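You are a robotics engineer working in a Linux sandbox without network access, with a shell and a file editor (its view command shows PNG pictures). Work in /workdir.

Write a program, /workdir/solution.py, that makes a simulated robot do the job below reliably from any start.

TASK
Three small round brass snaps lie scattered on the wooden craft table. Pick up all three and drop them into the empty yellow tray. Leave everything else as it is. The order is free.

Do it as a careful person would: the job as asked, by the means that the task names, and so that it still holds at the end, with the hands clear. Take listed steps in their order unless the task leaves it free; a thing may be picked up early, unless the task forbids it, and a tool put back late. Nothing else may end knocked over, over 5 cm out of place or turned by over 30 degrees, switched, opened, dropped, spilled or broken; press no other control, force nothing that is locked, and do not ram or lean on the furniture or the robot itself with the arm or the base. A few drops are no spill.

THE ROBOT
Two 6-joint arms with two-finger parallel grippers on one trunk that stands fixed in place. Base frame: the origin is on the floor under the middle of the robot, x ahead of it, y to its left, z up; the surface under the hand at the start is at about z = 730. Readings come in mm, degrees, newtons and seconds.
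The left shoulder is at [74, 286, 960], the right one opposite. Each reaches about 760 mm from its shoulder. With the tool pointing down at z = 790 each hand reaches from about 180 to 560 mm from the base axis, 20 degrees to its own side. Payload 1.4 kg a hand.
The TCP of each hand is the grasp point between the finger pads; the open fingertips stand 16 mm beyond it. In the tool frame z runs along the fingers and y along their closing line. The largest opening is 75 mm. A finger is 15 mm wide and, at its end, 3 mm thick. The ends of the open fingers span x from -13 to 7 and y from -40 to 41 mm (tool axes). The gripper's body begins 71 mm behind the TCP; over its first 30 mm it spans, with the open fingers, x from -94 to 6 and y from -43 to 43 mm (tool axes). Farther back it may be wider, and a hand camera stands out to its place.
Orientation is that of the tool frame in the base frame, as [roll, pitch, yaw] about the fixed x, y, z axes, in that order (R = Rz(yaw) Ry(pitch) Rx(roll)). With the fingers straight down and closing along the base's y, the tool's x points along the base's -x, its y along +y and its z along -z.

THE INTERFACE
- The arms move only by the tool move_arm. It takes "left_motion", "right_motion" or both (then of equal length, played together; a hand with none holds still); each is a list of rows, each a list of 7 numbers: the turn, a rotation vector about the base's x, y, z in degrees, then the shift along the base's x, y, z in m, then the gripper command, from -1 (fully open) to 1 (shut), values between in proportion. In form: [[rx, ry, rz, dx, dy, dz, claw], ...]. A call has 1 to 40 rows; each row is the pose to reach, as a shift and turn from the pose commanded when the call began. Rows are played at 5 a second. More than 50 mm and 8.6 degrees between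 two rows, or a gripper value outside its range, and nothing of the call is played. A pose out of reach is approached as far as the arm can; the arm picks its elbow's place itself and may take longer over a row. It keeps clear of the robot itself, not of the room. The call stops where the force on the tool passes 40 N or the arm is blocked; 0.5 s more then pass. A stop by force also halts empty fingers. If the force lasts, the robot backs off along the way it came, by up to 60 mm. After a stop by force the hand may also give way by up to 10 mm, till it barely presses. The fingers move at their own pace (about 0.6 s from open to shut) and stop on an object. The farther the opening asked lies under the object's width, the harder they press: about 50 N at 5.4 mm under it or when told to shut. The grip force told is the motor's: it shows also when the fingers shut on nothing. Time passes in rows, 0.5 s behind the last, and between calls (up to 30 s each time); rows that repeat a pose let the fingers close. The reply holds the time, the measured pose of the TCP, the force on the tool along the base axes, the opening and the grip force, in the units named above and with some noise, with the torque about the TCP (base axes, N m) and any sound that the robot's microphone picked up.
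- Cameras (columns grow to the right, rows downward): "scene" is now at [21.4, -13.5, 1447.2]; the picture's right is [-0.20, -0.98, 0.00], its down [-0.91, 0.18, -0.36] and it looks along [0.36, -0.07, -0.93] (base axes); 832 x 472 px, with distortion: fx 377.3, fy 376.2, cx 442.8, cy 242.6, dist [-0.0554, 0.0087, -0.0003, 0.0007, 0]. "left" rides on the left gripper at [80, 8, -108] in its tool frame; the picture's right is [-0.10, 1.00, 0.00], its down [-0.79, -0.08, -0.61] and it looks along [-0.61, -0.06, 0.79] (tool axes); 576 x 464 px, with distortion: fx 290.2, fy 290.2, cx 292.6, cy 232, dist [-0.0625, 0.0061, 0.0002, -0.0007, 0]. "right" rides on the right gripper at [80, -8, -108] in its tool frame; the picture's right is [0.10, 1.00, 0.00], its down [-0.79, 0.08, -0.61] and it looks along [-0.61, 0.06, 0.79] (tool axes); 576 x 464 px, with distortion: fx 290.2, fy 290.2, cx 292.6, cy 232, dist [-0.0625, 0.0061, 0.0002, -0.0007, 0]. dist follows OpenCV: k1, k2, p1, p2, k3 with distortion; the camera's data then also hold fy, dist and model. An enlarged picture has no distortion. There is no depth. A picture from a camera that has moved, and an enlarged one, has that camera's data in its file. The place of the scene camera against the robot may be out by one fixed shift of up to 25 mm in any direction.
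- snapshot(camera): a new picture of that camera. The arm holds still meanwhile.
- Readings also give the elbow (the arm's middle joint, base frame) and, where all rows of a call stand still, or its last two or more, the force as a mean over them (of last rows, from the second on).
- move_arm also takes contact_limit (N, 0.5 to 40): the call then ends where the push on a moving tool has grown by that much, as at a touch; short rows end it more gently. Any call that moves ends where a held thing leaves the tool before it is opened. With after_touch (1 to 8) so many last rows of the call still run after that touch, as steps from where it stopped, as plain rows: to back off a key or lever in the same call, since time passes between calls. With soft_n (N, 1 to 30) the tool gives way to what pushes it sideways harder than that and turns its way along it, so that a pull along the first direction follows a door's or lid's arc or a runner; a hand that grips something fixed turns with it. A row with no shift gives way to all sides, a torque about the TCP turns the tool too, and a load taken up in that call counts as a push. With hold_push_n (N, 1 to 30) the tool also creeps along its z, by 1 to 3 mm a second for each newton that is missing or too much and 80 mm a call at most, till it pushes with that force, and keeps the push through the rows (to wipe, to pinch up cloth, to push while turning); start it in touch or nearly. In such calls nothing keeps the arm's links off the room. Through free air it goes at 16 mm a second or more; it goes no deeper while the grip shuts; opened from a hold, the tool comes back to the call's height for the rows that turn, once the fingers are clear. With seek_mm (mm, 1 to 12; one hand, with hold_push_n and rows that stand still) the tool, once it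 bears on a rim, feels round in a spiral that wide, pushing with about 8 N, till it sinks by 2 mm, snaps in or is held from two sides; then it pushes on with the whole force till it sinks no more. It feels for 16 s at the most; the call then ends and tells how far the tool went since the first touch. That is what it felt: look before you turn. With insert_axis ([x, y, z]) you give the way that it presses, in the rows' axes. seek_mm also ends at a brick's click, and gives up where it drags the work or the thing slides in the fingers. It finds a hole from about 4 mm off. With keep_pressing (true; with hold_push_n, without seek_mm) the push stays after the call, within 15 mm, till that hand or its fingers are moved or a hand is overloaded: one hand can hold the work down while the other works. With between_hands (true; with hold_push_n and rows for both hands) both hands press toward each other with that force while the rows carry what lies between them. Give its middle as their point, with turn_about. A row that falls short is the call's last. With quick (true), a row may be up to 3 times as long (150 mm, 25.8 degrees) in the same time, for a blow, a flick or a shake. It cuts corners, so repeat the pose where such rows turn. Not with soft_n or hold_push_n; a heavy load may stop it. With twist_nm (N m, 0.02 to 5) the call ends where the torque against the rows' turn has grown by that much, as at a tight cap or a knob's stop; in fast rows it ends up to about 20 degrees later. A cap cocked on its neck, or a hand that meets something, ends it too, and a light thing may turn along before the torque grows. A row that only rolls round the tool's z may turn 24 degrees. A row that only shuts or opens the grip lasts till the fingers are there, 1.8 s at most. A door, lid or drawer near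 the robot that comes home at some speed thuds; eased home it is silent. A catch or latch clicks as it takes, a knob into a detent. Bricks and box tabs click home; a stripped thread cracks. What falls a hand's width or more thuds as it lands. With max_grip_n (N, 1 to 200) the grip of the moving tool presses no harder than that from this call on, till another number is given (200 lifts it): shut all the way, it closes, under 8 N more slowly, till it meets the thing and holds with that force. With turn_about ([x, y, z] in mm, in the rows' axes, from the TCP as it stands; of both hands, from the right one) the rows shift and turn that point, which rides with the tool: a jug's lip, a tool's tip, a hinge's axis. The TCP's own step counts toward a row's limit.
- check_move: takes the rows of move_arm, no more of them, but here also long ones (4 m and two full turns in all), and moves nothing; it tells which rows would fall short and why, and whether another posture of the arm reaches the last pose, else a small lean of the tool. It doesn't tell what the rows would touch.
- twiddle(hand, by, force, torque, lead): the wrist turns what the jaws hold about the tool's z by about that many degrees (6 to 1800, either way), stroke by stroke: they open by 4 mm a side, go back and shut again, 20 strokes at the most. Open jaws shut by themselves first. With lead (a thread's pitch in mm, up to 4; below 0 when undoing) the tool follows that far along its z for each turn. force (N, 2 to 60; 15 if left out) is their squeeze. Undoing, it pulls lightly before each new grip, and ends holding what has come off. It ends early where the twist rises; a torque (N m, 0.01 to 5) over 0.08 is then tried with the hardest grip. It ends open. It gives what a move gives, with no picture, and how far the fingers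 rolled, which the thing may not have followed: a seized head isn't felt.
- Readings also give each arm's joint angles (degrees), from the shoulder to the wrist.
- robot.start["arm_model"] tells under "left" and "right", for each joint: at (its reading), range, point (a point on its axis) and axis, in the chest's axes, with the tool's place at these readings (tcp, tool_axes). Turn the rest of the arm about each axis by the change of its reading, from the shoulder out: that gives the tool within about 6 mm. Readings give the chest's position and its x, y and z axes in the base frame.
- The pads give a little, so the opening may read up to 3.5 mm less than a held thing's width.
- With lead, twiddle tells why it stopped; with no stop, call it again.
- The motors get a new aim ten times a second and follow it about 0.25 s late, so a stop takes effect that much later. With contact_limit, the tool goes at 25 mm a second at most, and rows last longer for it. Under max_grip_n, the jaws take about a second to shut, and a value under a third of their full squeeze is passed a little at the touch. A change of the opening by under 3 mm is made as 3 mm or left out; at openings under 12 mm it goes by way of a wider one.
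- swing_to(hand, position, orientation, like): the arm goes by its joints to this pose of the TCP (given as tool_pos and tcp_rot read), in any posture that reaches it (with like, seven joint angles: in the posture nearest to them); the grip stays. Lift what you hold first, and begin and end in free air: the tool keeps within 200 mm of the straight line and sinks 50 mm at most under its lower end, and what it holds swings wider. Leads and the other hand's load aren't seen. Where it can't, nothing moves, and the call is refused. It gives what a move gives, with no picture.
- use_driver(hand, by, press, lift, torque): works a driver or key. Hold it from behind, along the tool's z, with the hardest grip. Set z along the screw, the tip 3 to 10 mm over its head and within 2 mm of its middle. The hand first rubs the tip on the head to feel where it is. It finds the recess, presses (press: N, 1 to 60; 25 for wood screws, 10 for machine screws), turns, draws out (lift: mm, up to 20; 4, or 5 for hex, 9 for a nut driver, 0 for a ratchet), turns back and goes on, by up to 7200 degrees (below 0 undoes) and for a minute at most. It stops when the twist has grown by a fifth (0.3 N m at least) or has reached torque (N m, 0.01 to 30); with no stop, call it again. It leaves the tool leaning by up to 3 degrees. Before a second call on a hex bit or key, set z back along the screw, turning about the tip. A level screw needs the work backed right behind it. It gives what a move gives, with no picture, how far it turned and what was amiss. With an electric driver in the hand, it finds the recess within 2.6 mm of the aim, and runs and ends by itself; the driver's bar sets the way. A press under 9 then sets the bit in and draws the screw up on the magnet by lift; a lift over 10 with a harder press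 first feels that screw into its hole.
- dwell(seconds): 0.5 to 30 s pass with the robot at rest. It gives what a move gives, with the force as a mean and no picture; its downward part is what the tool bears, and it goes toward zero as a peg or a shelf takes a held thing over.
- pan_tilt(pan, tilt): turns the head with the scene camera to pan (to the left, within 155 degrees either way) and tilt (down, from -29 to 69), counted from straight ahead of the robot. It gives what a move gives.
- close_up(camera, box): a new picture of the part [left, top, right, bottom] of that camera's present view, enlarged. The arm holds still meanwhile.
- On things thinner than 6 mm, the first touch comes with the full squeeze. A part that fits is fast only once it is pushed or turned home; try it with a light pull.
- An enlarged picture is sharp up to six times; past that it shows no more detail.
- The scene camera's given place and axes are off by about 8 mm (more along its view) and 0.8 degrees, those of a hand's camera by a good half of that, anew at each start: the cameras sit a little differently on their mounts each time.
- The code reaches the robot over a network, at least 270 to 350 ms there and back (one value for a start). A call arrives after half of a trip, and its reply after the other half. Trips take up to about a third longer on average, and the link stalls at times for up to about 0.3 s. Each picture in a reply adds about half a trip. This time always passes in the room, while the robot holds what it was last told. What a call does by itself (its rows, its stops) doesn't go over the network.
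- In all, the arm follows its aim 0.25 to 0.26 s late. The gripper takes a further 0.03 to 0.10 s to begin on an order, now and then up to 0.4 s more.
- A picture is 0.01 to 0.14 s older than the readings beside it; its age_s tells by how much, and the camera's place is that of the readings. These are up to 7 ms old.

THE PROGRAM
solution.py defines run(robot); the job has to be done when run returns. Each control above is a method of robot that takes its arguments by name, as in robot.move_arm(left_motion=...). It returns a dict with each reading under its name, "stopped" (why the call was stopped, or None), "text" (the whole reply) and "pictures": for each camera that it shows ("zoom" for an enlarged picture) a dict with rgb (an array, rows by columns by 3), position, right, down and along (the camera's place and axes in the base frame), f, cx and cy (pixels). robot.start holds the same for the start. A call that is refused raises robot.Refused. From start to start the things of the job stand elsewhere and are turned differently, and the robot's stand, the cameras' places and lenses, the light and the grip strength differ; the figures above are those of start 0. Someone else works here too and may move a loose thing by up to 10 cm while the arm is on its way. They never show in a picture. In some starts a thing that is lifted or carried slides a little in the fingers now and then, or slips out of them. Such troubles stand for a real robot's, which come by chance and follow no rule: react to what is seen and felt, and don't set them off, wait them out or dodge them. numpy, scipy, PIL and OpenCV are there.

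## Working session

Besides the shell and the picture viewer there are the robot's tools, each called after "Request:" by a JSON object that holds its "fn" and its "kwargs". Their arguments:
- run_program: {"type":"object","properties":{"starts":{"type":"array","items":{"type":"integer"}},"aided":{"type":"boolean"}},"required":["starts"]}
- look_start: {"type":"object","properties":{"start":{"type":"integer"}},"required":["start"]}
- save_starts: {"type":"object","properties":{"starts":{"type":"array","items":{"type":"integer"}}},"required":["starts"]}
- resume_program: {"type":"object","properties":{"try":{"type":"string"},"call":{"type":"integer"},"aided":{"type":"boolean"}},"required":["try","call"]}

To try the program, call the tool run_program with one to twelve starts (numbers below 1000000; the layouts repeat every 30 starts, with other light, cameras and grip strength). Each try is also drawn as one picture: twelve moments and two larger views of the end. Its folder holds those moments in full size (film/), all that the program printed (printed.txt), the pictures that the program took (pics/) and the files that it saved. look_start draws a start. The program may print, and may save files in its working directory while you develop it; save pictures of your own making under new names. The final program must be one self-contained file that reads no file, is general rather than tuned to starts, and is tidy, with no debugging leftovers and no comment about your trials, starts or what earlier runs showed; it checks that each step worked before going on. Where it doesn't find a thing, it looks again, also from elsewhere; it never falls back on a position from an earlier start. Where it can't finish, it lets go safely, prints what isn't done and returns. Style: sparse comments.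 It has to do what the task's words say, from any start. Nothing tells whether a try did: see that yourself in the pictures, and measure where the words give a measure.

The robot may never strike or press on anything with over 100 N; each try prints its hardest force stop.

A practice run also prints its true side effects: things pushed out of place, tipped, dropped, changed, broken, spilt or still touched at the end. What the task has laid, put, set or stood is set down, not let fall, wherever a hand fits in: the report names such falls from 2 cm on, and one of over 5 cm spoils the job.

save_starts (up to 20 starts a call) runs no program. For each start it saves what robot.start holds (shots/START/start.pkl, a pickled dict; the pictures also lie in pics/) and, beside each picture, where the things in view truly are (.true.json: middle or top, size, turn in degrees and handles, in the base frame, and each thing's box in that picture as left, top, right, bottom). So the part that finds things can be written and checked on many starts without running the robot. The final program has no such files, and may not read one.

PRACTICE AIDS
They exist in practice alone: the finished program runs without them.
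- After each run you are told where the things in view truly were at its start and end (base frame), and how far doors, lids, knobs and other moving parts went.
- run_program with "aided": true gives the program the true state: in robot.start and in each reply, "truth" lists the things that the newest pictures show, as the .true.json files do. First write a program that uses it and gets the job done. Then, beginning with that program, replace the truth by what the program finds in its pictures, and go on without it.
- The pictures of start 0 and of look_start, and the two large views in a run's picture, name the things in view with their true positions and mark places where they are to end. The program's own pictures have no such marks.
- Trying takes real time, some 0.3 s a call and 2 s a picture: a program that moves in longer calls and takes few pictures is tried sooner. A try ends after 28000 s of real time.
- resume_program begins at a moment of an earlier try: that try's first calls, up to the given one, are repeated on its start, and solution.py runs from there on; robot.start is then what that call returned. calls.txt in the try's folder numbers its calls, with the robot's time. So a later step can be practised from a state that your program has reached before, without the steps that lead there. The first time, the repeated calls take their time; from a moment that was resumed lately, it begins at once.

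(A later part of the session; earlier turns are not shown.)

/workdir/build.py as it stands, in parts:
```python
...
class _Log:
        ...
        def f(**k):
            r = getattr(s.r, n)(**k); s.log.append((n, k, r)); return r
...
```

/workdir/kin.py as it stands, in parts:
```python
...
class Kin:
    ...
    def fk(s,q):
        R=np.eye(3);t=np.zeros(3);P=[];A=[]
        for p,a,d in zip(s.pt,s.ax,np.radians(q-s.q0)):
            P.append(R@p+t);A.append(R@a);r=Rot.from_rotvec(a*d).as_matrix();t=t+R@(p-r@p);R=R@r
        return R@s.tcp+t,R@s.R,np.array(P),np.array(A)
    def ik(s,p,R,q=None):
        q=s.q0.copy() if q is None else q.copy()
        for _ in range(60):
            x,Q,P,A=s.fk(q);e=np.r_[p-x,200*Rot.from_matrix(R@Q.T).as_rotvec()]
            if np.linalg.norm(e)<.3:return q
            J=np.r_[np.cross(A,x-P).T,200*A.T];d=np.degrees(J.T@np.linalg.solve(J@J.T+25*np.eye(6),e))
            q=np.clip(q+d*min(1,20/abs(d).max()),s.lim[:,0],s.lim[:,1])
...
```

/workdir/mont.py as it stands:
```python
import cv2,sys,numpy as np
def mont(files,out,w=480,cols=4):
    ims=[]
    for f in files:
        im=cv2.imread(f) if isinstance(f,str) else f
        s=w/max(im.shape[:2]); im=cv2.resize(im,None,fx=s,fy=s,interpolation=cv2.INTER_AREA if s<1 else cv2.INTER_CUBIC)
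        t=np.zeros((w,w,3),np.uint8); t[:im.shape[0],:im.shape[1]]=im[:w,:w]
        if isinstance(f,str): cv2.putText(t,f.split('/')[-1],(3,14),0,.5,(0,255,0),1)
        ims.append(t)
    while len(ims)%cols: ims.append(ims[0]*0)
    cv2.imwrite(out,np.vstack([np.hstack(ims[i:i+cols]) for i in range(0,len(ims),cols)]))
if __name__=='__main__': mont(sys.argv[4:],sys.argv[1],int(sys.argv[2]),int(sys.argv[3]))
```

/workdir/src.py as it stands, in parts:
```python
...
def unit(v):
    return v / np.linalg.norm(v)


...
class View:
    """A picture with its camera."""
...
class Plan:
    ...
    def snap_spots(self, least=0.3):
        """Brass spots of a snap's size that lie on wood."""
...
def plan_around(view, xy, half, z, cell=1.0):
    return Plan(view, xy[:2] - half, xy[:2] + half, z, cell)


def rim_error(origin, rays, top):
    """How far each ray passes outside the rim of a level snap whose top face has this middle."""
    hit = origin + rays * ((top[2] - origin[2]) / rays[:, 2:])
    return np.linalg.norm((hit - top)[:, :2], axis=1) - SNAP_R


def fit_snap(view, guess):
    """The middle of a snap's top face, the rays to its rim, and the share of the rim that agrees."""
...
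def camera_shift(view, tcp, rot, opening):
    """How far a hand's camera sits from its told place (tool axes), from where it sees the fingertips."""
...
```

```bash
cd /workdir; head -32 runs/006_start0/printed.txt | cut -c1-170; echo; head -8 runs/006_start11/printed.txt| cut -c1-170
cat > dump.py <<'E'
import pickle,sys,numpy as np
np.set_printoptions(precision=1,suppress=True,linewidth=200)
L=pickle.load(open(sys.argv[1]+'/log.pkl','rb'));a,b=int(sys.argv[2]),int(sys.argv[3])
for i,(n,k,r) in enumerate(L):
    if not a<=i<=b: continue
    if n=='move_arm':
        s='left' if 'left_motion' in k else 'right';m=k[s+'_motion'];l=np.array(m[-1]);l[3:6]*=1000
        print(i,s[0],len(m),l,r[s+'_tool_pos'],r[s+'_tcp_rot'],r[s+'_contact_force'],r[s+'_opening'],r['stopped'] or '',np.delete(r[s+'_joint angles'],2) if len(sys.argv)>4 else '')
    else: print(i,n,k)
E
python3 dump.py runs/006_start0 106 116 j; python3 dump.py runs/006_start11 6 22 j; ls runs/006_start0/pics/*.png | xargs -n1 basename | tr '\n' ' '
```

```text
survey [[492.5, 202.5], [362.0, -372.0], [440.0, -199.5]] Tray(xy=array([462.5, -12.5]), angle=60) 0
grasp right [ 362. -372.] 0 0
   sight 68.0 [ 367.1 -372.1  811.9] [ 369.5 -370.9  730.9] [ 367.7 -368.2  730.1] 0.98 slant [1.9 1.5] shift [array([ 2.1, -0.4, -0.3])] 1
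Trying again: the snap has gone from under the hand
survey [[492.5, 202.5], [333.5, -424.5], [440.0, -199.5]] Tray(xy=array([460. , -12.5]), angle=60) 0
grasp right [ 333.5 -424.5] 0 0
   sight 68.0 [ 336.8 -423.3  813.4] [ 339.5 -424.8  730.7] [ 337.7 -422.9  729.8] 1.0 slant [3.2 2.9] shift [array([ 2.1, -0.4,  0.3])] 3
   sight 45 [ 338.9 -423.5  786.7] [ 338.6 -424.1  729.8] [ 339.2 -426.1  731.5] 0.93 slant [1.  1.4] shift [array([ 1.6, -0.5,  0.2])] 4
   sight 24 [ 334.8 -422.9  765.1] [ 338.8 -426.8  730.2] [ 337.9 -426.9  730.7] 0.96 slant [0.4 2.7] shift [array([ 2. , -0.5, -0. ])] 5
   low [ 5.3 -0.1] 10.59906262768709
   touch [ 3.6 -0.6  2.4] [2.6, -0.3, 9.5] [-0.1 -0.5 -0.1]
   low [-0.1 -0.2] 15.100002034996805
   touch [-0.8  0.1  2.4] [-1.6, 0.2, 10.2] [-0.3 -0.8  0. ]
   shut 21.1 49.7
   lifted 21.1 43.499529726528635
   over tray [460.5 -41.6] 10 [ 4.8  1.4 52.2] Tray(xy=array([460.5,  -1.6]), angle=65)
   in tray [ 0.4 -2.3 10.1] 21.1
survey [[492.5, 202.5], [440.0, -199.5]] Tray(xy=array([457.5,  -7.5]), angle=60) 0
grasp right [ 440.  -199.5] 0 0
   sight 68.0 [ 446.5 -190.4  813. ] [ 444.2 -187.1  729.8] [ 445.4 -188.4  730.1] 0.99 slant [-0.4  1.8] shift [array([ 1.9, -1.1,  0.1])] 6
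   sight 45 [ 445.5 -189.1  788.1] [ 444.6 -188.   730. ] [ 443.2 -186.8  729.3] 0.99 slant [0.5 3.5] shift [array([ 2.1, -1.1,  0.2])] 7
   sight 24 [ 442.9 -186.   764.7] [ 444.4 -186.9  729.4] [ 444.3 -187.2  730.9] 1.0 slant [0.5 2.2] shift [array([ 2.2, -1. ,  0.3])] 8
   low [-3.4  0.6] 7.290094054220958
   touch [-3.4  0.3  1.6] [-6.7, -1.4, 6.2] [-0.2  0.8  0.1]
   low [ 8.7 -0.1] 19.39369084322027
   touch [ 8.7 -0.3  2. ] [3.3, 1.9, 6.3] [ 0.3 -1.6 -0.1]
   low [-4.6 -0.4] 11.290203239354696
   touch [0.5 0.2 2.1] [-2.9, -0.9, 2.8] [ 0.2 -1.1  0. ]
   shut 21.3 50.0
   lifted 21.1 41.29101421896803
   over tray [482.9  21.5] 20 [ 3.9  0.1 55.8] Tray(xy=array([472.9,  24. ]), angle=70)
   over tray [490.9  44.1] 25 [ 3.7  2.8 48.5] Tray(xy=array([483.4,  24.1]), angle=65)

survey [[546.5, 267.0], [599.0, -258.0], [644.0, -177.0]] Tray(xy=array([507.5, -52.5]), angle=35) 0
grasp left [546.5 267. ] 0 10
   sight 68.0 [528.3 259.6 805.6] [532.7 254.5 732.4] [531.9 254.8 731.6] 1.0 slant [0.3 0.9] shift [array([-1. , -0.8,  2.4])] 1
   sight 45 [530.1 256.2 788.7] [532.3 254.6 731.9] [532.6 253.9 733.1] 0.98 slant [-0.5 -0.2] shift [array([-1.2, -0.9,  1.8])] 2
   sight 24 [532.3 253.4 779.9] [531.9 253.8 732.6] [531.4 253.8 731.9] 1.0 slant [-0.5  1.3] shift [array([-0.9, -1. ,  1.9])] 3
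   low [ 3.4 -0. ] 11.22212163307222
   touch [ 2.1 -0.   1.6] [2.0, 0.3, 5.2] [-0.  -0.4  0. ]
   shut 0.0 43.8
106 l 4 [  0.6   0.4  -0.4   9.7   5.2 -12.1  -0. ] [504.3, 205.0, 817.5] [-178.2, -8.6, 126.8] [4.9, -1.8, 2.0] 38.0  [ 16.7  70.6  32.9  84.5  93.7 -36.2]
107 close_up {'camera': 'left', 'box': [221, 102, 367, 254]}
108 l 5 [ -3.4  -2.9   0.4  -1.6   8.1 -24.5  -0. ] [497.4, 215.9, 787.3] [-178.3, -5.3, 127.1] [-9.2, 1.7, 0.4] 38.0  [ 15.1  63.   54.   68.2  91.9 -37.6]
109 close_up {'camera': 'left', 'box': [221, 137, 367, 254]}
110 l 4 [ 3.9  4.4  0.1 10.3 -5.7 -5.4 -0. ] [502.2, 214.3, 773.2] [-175.6, -12.1, 126.5] [6.5, -1.0, -2.0] 38.0  [ 15.7  82.3  20.7  89.3  93.9 -36.9]
111 close_up {'camera': 'left', 'box': [221, 157, 367, 254]}
112 l 5 [ 0.  0.  0.  0.  0.  0. -0.] [504.4, 213.8, 772.1] [-176.0, -11.6, 126.6] [7.7, -1.6, -2.7] 38.0  [ 15.7  82.2  21.   88.4  93.9 -36.9]
113 l 5 [ 0.   0.   0.   0.   0.  43.9 -0. ] [504.4, 213.8, 771.9] [-176.0, -11.6, 126.6] [6.6, -2.2, -1.8] 38.0  [ 15.7  82.2  21.1  88.4  93.9 -36.9]
114 l 5 [ 0.   0.   0.   0.   0.  44.1 -0. ] [505.1, 214.0, 788.6] [-176.5, -11.0, 126.7] [1.0, -0.3, -2.0] 38.0  [ 15.7  79.   23.6  88.3  93.9 -36.9]
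115 l 4 [ 0.   0.   0.   0.   0.  27.4 -0. ] [509.0, 211.7, 813.5] [-178.0, -9.0, 126.9] [-12.0, 4.3, 0.9] 38.0  [ 15.8  73.7  27.7  86.9  93.9 -36.9]
116 l 16 [   1.7  -12.8   88.5 -190.9  279.9   30.6   -0. ] [300.1, 482.3, 828.8] [179.1, -1.8, -144.3] [-3.6, -3.2, -1.7] 38.0 stopped in row 16 (left hand): the arm was blocked; the commanded pose is now the measured one [-36.6  26.2 108.4  47.2  90.9  -0.9]
6 l 12 [   2.8   -9.8  -39.9  225.1 -222.9 -103.2   -0. ] [544.4, 264.4, 835.5] [-179.5, 10.7, 176.7] [-7.3, 1.4, -0.4] 38.1  [ 4.  54.4 57.1 57.8 89.6  0.7]
7 snapshot {'camera': 'left'}
8 l 5 [  0.5   0.7  -0.5 -15.3  -7.3 -20.7  -0. ] [528.3, 259.6, 805.6] [179.8, 8.4, 175.6] [6.2, 0.0, -0.4] 38.1  [ 5.  54.3 64.2 53.1 90.3  0.6]
9 close_up {'camera': 'left', 'box': [221, 102, 367, 254]}
10 l 4 [ -0.6  -2.4   0.5   2.3  -4.7 -16.2  -0. ] [530.1, 256.2, 788.7] [180.0, 10.8, 176.0] [10.8, -1.0, -1.5] 38.1  [ 5.3 53.6 69.5 46.1 90.3  1.3]
11 close_up {'camera': 'left', 'box': [221, 110, 367, 254]}
12 l 4 [  0.5   1.    0.1   1.2  -2.2 -18.8  -0. ] [532.3, 253.4, 779.9] [179.6, 11.0, 175.7] [-5.3, 0.6, 0.3] 38.1  [ 5.7 54.8 69.4 44.8 90.6  1.4]
13 close_up {'camera': 'left', 'box': [221, 114, 367, 254]}
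14 l 7 [  0.2  -0.2   0.3  -2.3   0.5 -26.2  -0. ] [533.3, 253.6, 755.9] [179.4, 11.5, 176.0] [-0.7, -0.4, 1.0] 38.1  [ 5.8 56.9 71.1 40.5 91.   1.7]
15 l 6 [  0.    0.    0.   -3.3   0.3 -19.2  -0. ] [532.0, 253.7, 746.3] [179.4, 11.6, 176.0] [2.0, 0.3, 5.2] 37.7  [ 5.8 57.5 72.4 38.5 91.   1.7]
16 l 5 [0. 0. 0. 0. 0. 0. 1.] [533.5, 252.3, 746.2] [179.8, 12.2, 176.3] [3.0, -0.2, 5.2] 0.0  [ 5.8 57.3 72.8 37.7 90.6  2.1]
17 l 5 [ 0.  0.  0.  0.  0.  0. -0.] [534.1, 249.2, 747.5] [-179.3, 12.4, 176.4] [2.9, -0.6, -0.6] 38.1  [ 5.9 57.2 72.9 37.6 89.8  2.2]
18 l 8 [ 0.  0.  0.  0.  0. 87. -0.] [524.4, 251.9, 808.5] [179.7, 9.9, 176.3] [-2.2, 0.9, -2.1] 38.1  [ 5.9 51.6 68.5 50.  90.7  2.2]
19 l 3 [ 0.   0.   0.   0.   0.   5.2 -0. ] [523.7, 251.8, 812.7] [179.7, 9.8, 176.3] [0.6, 0.4, -2.6] 38.1  [ 6.  51.3 68.1 50.9 90.7  2.2]
20 l 9 [  -3.8   10.5   39.5 -207.7  236.3  112.2   -0. ] [318.4, 488.4, 928.6] [179.9, -1.0, -143.7] [-0.2, -0.2, -1.6] 38.1  [-36.1  21.9  90.2  68.9  90.1   0.2]
21 snapshot {'camera': 'scene'}
22 close_up {'camera': 'scene', 'box': [423, 204, 517, 281]}
000_left.png 000_right.png 000_scene.png 005_scene.png 006_zoom.png 008_right.png 011_zoom.png 013_zoom.png 018_scene.png 019_zoom.png 021_right.png 024_zoom.png 026_zoom.png 028_zoom.png 039_zoom.png 042_right.png 044_right.png 051_scene.png 052_zoom.png 054_right.png 057_zoom.png 059_zoom.png 062_zoom.png 076_zoom.png 079_right.png 081_right.png 084_right.png 090_scene.png 091_zoom.png 093_left.png 096_zoom.png 098_zoom.png 100_zoom.png 106_scene.png 107_zoom.png 109_left.png 111_zoom.png 115_scene.png 116_zoom.png 118_left.png 120_zoom.png 124_scene.png 125_zoom.png 127_left.png 129_zoom.png 132_zoom.png 134_zoom.png 
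```

```bash
cd /workdir; cat > lag.py <<'E'
import pickle,sys,numpy as np
from kin import *
for d in sys.argv[2:]:
  L=pickle.load(open(d+'/log.pkl','rb'));st=L[0][2]
  for s in sys.argv[1].split(','):
    K=Kin(st,s);K.lim=K.lim*1.0
    def pose(r): return np.array(r[s+'_tool_pos']),Rot.from_euler('xyz',r[s+'_tcp_rot'],degrees=True).as_matrix()
    p,R=pose(st);qp=K.q0;print(d,s);c=0
    for i,(n,k,r) in enumerate(L):
        if n=='move_arm' and s+'_motion' in k:
            l=np.array(k[s+'_motion'][-1]);p=p+l[3:6]*1000;R=Rot.from_rotvec(l[:3],degrees=True).as_matrix()@R
            q=np.delete(r[s+'_joint angles'],2);qc=K.ik(p,R,q);f=K.fk(q)
            c+=1
            if qc is not None and c<24: print('%3d'%i,'dq',q-qp,'lag',qc-q,'fkerr',(f[0]-pose(r)[0]),'z',pose(r)[0][2])
            qp=q
            if r['stopped']: p,R=pose(r)
E
python3 lag.py left runs/006_start11;python3 lag.py right runs/006_start0;  python3 mont.py /tmp/a.png 380 4 runs/006_start0/pics/{028,039,076,100}_zoom.png $(ls runs/006_start11/pics/*zoom.png | sed -n '4p;9p;14p') runs/006_start0/pics/044_right.png
```

```text
runs/006_start11 left
  2 dq [-77.5   8.6   4.2 -13.    0.7 -41.1] lag [-0.1  1.  -1.   0.4 -0.3 -0.1] fkerr [0.3 0.3 0. ] z 936.3
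  6 dq [ 40.   34.2 -33.5 -11.   -0.7   0.6] lag [-0.1  1.2 -1.4  0.9  0.4 -0.7] fkerr [0.3 0.1 0. ] z 835.5
  8 dq [ 1.  -0.1  7.1 -4.7  0.7 -0.1] lag [ 0.1 -0.9  0.5 -0.4  0.3 -0. ] fkerr [-0.2 -0.   0.2] z 805.6
 10 dq [ 0.3 -0.7  5.3 -7.   0.   0.7] lag [ 0.1 -1.1  0.6 -0.5  0.   0.2] fkerr [0.2 0.2 0.2] z 788.7
 12 dq [ 0.4  1.2 -0.1 -1.3  0.3  0.1] lag [ 0.1  0.9 -0.8  0.2  0.2  0.5] fkerr [0.2 0.2 0. ] z 779.9
 14 dq [ 0.1  2.1  1.7 -4.3  0.4  0.3] lag [ 0.   0.7  0.3 -0.4  0.1  0.5] fkerr [0.4 0.  0.6] z 755.9
 15 dq [ 0.   0.6  1.3 -2.   0.   0. ] lag [ 0.   1.5  1.  -1.8  0.1  0.5] fkerr [0.1 0.1 0.3] z 746.3
 16 dq [ 0.  -0.2  0.4 -0.8 -0.4  0.4] lag [ 0.   1.7  0.6 -1.   0.5  0.1] fkerr [ 0.1 -0.1  0.4] z 746.2
 17 dq [ 0.1 -0.1  0.1 -0.1 -0.8  0.1] lag [-0.1  1.8  0.5 -0.9  1.3  0. ] fkerr [-0.7 -0.3 -0.4] z 747.5
 18 dq [ 0.  -5.6 -4.4 12.4  0.9  0. ] lag [-0.1 -1.  -0.3  0.2  0.4  0. ] fkerr [0.1 0.6 0.3] z 808.5
 19 dq [ 0.1 -0.3 -0.4  0.9  0.   0. ] lag [-0.2 -1.  -0.4  0.3  0.4  0. ] fkerr [-0.2 -0.   0.2] z 812.7
 20 dq [-42.1 -29.4  22.1  18.   -0.6  -2. ] lag [-0.  -0.7 -0.6  0.3 -0.1 -0.2] fkerr [-0.1  0.3  0.3] z 928.6
runs/006_start0 right
  3 dq [-35.8   4.3  -3.3  -1.1   0.4   0.2] lag [-0.3  0.5 -0.4  0.3 -0.1  0.3] fkerr [-0.4 -0.2 -0.2] z 936.2
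  6 dq [ 22.5   5.   17.  -22.2  -0.2   0.4] lag [-0.   0.3  0.7 -0.4  0.1 -0.1] fkerr [ 0.   0.2 -0.1] z 835.3
  8 dq [ 0.1  4.   0.3 -3.1  0.1  0.1] lag [ 0.3  0.3 -0.  -0.3  0.1 -0. ] fkerr [-0.2 -0.3 -0.6] z 811.9
 10 dq [ 1.4  1.1  3.9 -7.8  1.3  1.2] lag [ 0.2  0.4  0.6 -0.5  0.4  0. ] fkerr [ 0.   0.2 -0.1] z 789.1
 12 dq [0. 0. 0. 0. 0. 0.] lag [ 0.2  0.4  0.6 -0.5  0.4  0. ] fkerr [ 0.1  0.1 -0. ] z 789.0
 13 dq [ 0.  -3.2 -2.   6.5  0.   0. ] lag [ 0.2 -0.9  0.   0.   0.4  0. ] fkerr [ 0.3  0.  -0. ] z 815.6
 14 dq [-24.   -6.3 -19.2  26.6  -1.   -1.2] lag [-0.3 -0.1 -0.4  0.3 -0.3 -0.2] fkerr [ 0.   0.2 -0.1] z 932.9
 17 dq [ 11.7   0.4  22.4 -25.8   0.6   0.1] lag [ 0.3  0.6  0.5 -0.4  0.2  0.2] fkerr [-0.2  0.4  0. ] z 835.8
 19 dq [ 0.6  3.2  1.4 -3.9  0.2  0.5] lag [ 0.3  0.8  0.  -0.2  0.3  0.3] fkerr [-0.3 -0.3 -0. ] z 813.4
 21 dq [ 0.4  2.6  3.2 -7.5  0.5  0.6] lag [ 0.4  0.6  0.5 -0.4  0.6  0.2] fkerr [ 0.1 -0.   0.3] z 786.7
 23 dq [-0.4  4.8 -0.9 -1.1 -0.4 -0.6] lag [-0.2  0.5 -0.4 -0.2 -0.3 -0.3] fkerr [-0.3 -0.2 -0.1] z 765.1
 25 dq [-1.4  1.8  0.  -3.9 -2.1 -1.2] lag [-0.1  0.4  0.5 -0.4 -0.2 -0.3] fkerr [ 0.3 -0.1  0.3] z 753.3
 26 dq [ 0.   1.1  0.9 -1.9  0.   0. ] lag [-0.1  1.7  1.5 -2.8 -0.2 -0.3] fkerr [-0.5  0.7 -0.3] z 745.1
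 27 dq [ 0.  -3.4  0.   4.1  0.   0. ] lag [-0.1 -0.8  0.5 -0.1 -0.2 -0.3] fkerr [-0.  -0.  -0.2] z 764.3
 28 dq [ 0.   0.6  0.8 -2.5  0.   0. ] lag [ 0.   0.4  0.5 -0.5 -0.  -0.2] fkerr [ 0.5 -0.1 -0.1] z 757.8
 29 dq [ 0.1  1.9  0.7 -2.6  0.   0. ] lag [ 0.   2.2  0.9 -2.6  0.  -0.1] fkerr [0.2 0.3 0.1] z 745.1
 30 dq [-0.3  0.2 -0.1  0.   1.4 -0.5] lag [ 0.3  2.   1.  -2.6 -1.4  0.4] fkerr [ 0.4 -0.2 -0. ] z 744.5
 31 dq [ 0.2 -6.9 -1.1  9.2 -1.   0.2] lag [ 0.1 -0.8 -0.2  0.1 -0.4  0.2] fkerr [0.4 0.  0.2] z 786.2
 33 dq [ 58.   24.2 -45.6  10.1   1.6   1.1] lag [ 0.1  0.7 -0.5  0.3  0.3 -0.5] fkerr [-0.4 -0.2 -0.3] z 794.6
 35 dq [ 1.6  6.2 -1.9 -2.5  1.   0.6] lag [ 0.4  1.   0.1 -0.9  0.4  0.2] fkerr [ 0.6 -0.   0.5] z 752.6
 37 dq [ 0.2  0.1 -0.2  0.2  0.4  0. ] lag [ 0.2  0.9  0.3 -1.1 -0.   0.2] fkerr [0.  0.3 0.4] z 752.8
 38 dq [ 0.  -4.4 -4.5 10.4 -0.1 -0.1] lag [ 0.2 -1.1 -0.2 -0.1  0.   0.3] fkerr [ 0.  -0.1  0.2] z 806.6
 39 dq [ 0.  -0.2 -0.8  1.   0.   0. ] lag [ 0.2 -1.3 -0.  -0.   0.   0.3] fkerr [ 0.1 -0.1 -0.2] z 812.0
```

View /tmp/a.png

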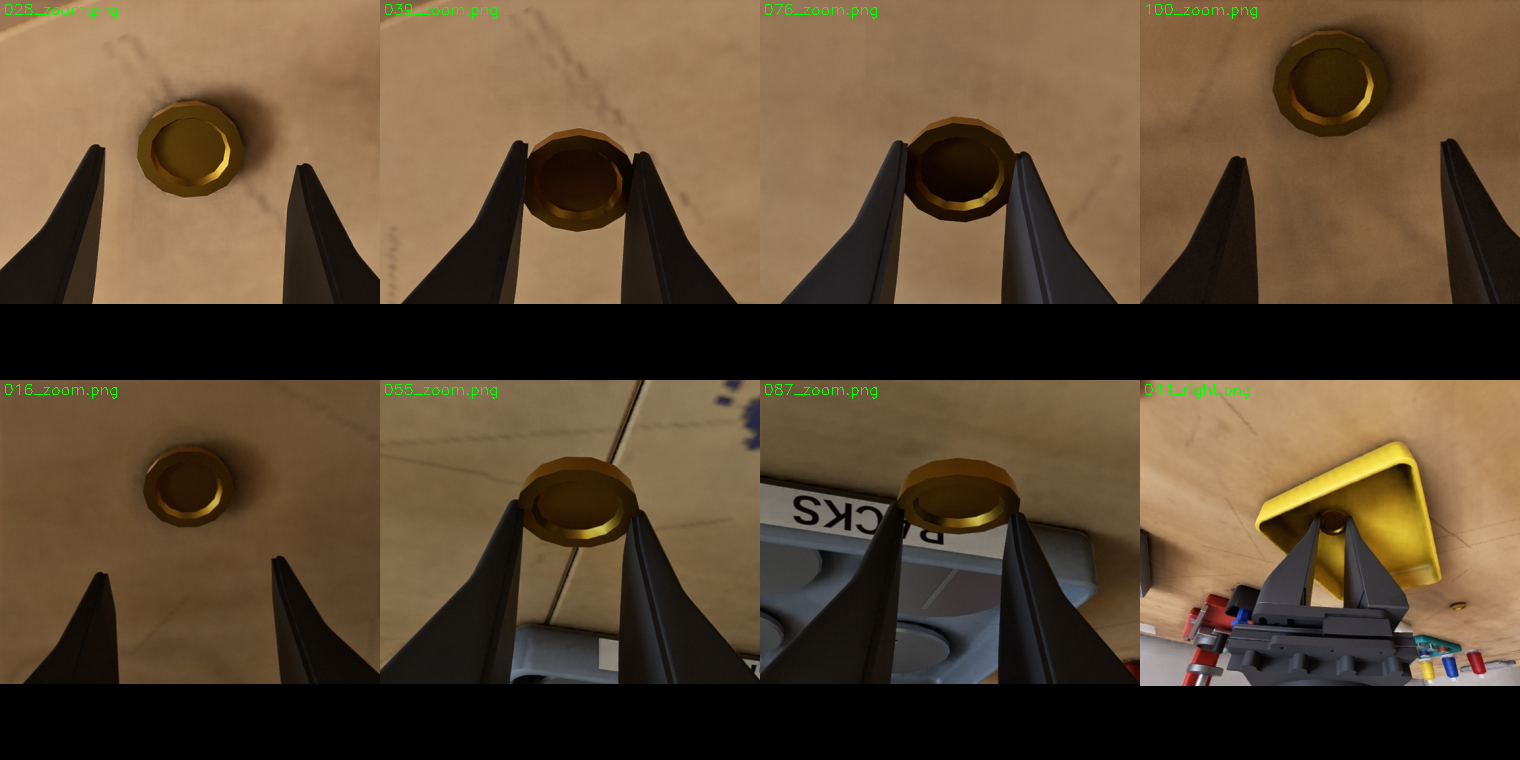

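```bash
cd /workdir; cat > t4.py <<'E'
import pickle,sys,src
from src import *
src.TIP_OUT=1.6
np.set_printoptions(precision=1,suppress=True,linewidth=200)
for d in sys.argv[1:]:
  L=pickle.load(open(d+'/log.pkl','rb'));print(d)
  for i,(n,k,r) in enumerate(L):
    if 'right_tool_pos' in r: last=r
    if n=='close_up' and k['camera']!='scene':
        s=k['camera'];v=View(r['pictures']['zoom']);tcp=np.array(last[s+'_tool_pos']);R=Rotation.from_euler('xyz',last[s+'_tcp_rot'],degrees=True).as_matrix()
        held=last[s+'_opening']<30
        z=(tcp+R@[3,0,16])[2]+4 if held else 734
        sp=plan_around(v,tcp,50,z,.75).snap_spots(.2)
        if not sp: print(i,'none');continue
        m,rays,q=fit_snap(v,np.r_[sp[0],z])
        if rays is None: continue
        f=least_squares(lambda p:rim_error(v.origin,Rotation.from_rotvec(np.r_[p[3:],0],degrees=True).apply(rays),p[:3]),np.r_[m,0,0],loss='cauchy',f_scale=.25)
        E=Rotation.from_rotvec(np.r_[f.x[3:],0],degrees=True).as_matrix();m2=v.origin+E.T@(f.x[:3]-v.origin)
        print(i,s[0],'H' if held else ' ',tcp,m2,round(q,2),'slant',f.x[3:],'ang',round(np.degrees(np.arccos(unit(v.origin-m)[2]))),camera_shift(v,tcp,R,last[s+'_opening']),(m2-tcp)@R if held else '')
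E
python3 t4.py runs/006_start0 runs/006_start11
```

```text
runs/006_start0
9 r   [ 367.1 -372.1  811.9] [ 372.  -371.   729.6] 1.0 slant [1.9 1.5] ang 24 [ 3.  -0.5 -1.8] 
11 none
20 r   [ 336.8 -423.3  813.4] [ 343.9 -428.1  730.6] 1.0 slant [3.1 1.9] ang 26 [ 3.1 -0.5 -1.2] 
22 r   [ 338.9 -423.5  786.7] [ 343.3 -427.6  730.8] 1.0 slant [3.2 1.4] ang 31 [ 2.6 -0.7 -1.3] 
24 r   [ 334.8 -422.9  765.1] [ 341.8 -427.8  730.4] 1.0 slant [2.2 1.3] ang 33 [ 3.  -0.6 -1.6] 
32 r H [ 329.3 -424.8  786.2] [ 239.9 -403.3  884.8] 0.4 slant [-62.6 -12.8] ang 38 None [  86.8  -16.5 -101.8]
46 r   [ 446.5 -190.4  813. ] [ 449.8 -186.8  730.3] 1.0 slant [-0.4  1.8] ang 26 [ 2.9 -1.2 -1.4] 
48 r   [ 445.5 -189.1  788.1] [ 448.2 -186.5  730.3] 1.0 slant [-0.5  1.9] ang 28 [ 3.  -1.3 -1.3] 
50 r   [ 442.9 -186.   764.7] [ 448.  -186.3  730.6] 1.0 slant [-0.1  2.1] ang 33 [ 3.1 -1.1 -1.2] 
61 r H [ 438.2 -187.9  784.2] [ 448.3 -183.6  755.3] 0.67 slant [ 2.  -1.6] ang 35 None [-10.1   2.1  29.1]
77 l   [490.1 217.7 813.8] [492.6 219.6 732.9] 0.9 slant [-2.2 -4.3] ang 24 [ 4.4 -3.1  1.5] 
79 l   [489.4 217.3 784.8] [496.  216.5 734.1] 0.89 slant [-3.  -4.6] ang 26 [ 4.5 -3.2  1.4] 
81 l   [490.4 212.8 758.5] [482.7 218.5 727.8] 1.0 slant [-4.1 -5.1] ang 18 [ 7.2 -3.3  1.2] 
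91 l   [482.4 212.  822.3] [495.9 219.5 737.2] 0.95 slant [-2.2 -2.4] ang 20 [ 5.4 -3.5  2.3] 
99 l   [473.6 210.6 817.7] [503.  219.7 739.6] 0.97 slant [-3.1 -3.9] ang 28 [ 5.2 -3.   1.8] 
107 l   [504.3 205.  817.5] [502.6 215.  738.8] 0.96 slant [-2.2 -3.2] ang 16 [ 2.3 -1.3 -2.1] 
109 l   [497.4 215.9 787.3] [507.3 211.8 740.2] 0.99 slant [ 0.6 -0.8] ang 26 [ 4.5 -3.2  1.5] 
111 none
runs/006_start11
9 l   [528.3 259.6 805.6] [531.8 255.3 733.8] 0.99 slant [0.1 0.9] ang 31 [-0.1 -0.8  0.9] 
11 l   [530.1 256.2 788.7] [532.  255.2 733.5] 1.0 slant [0.3 1.2] ang 35 [-0.3 -0.8  0.3] 
13 l   [532.3 253.4 779.9] [531.  255.1 733.4] 0.98 slant [0.1 0.8] ang 36 [ 0.  -0.9  0.4] 
26 r   [ 598.9 -267.6  818.7] [ 602.2 -273.7  732.6] 1.0 slant [0.  4.1] ang 36 [-0.8  0.1 -6.6] 
28 r   [ 592.  -273.9  785.1] [ 598.  -274.   735.6] 0.94 slant [0.1 3.2] ang 46 None 
30 r   [ 590.8 -275.6  775.9] [ 597.1 -273.9  736. ] 0.86 slant [-0.1  2.5] ang 50 [-1.2 -0.1 -6.3] 
44 r H [ 584.1 -274.1  794.6] [ 585.7 -274.3  774.1] 0.74 slant [0.1 2.3] ang 55 None [ 7.  -0.3 19.4]
60 r   [ 633.7 -186.3  824.3] [ 644.3 -182.7  740.6] 0.94 slant [-1.   2.4] ang 48 None 
62 r   [ 633.6 -185.2  802.9] [ 642.6 -184.8  740.1] 0.89 slant [-0.8  2.4] ang 53 None 
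64 r   [ 631.6 -189.9  778.1] [ 643.5 -185.4  739. ] 0.8 slant [0.7 0.8] ang 61 None 
70 r H [ 625.6 -194.5  798.3] [ 629.2 -192.3  777.1] 0.69 slant [-0.5  1.4] ang 65 None [ 8.8 -0.2 19.7]
```

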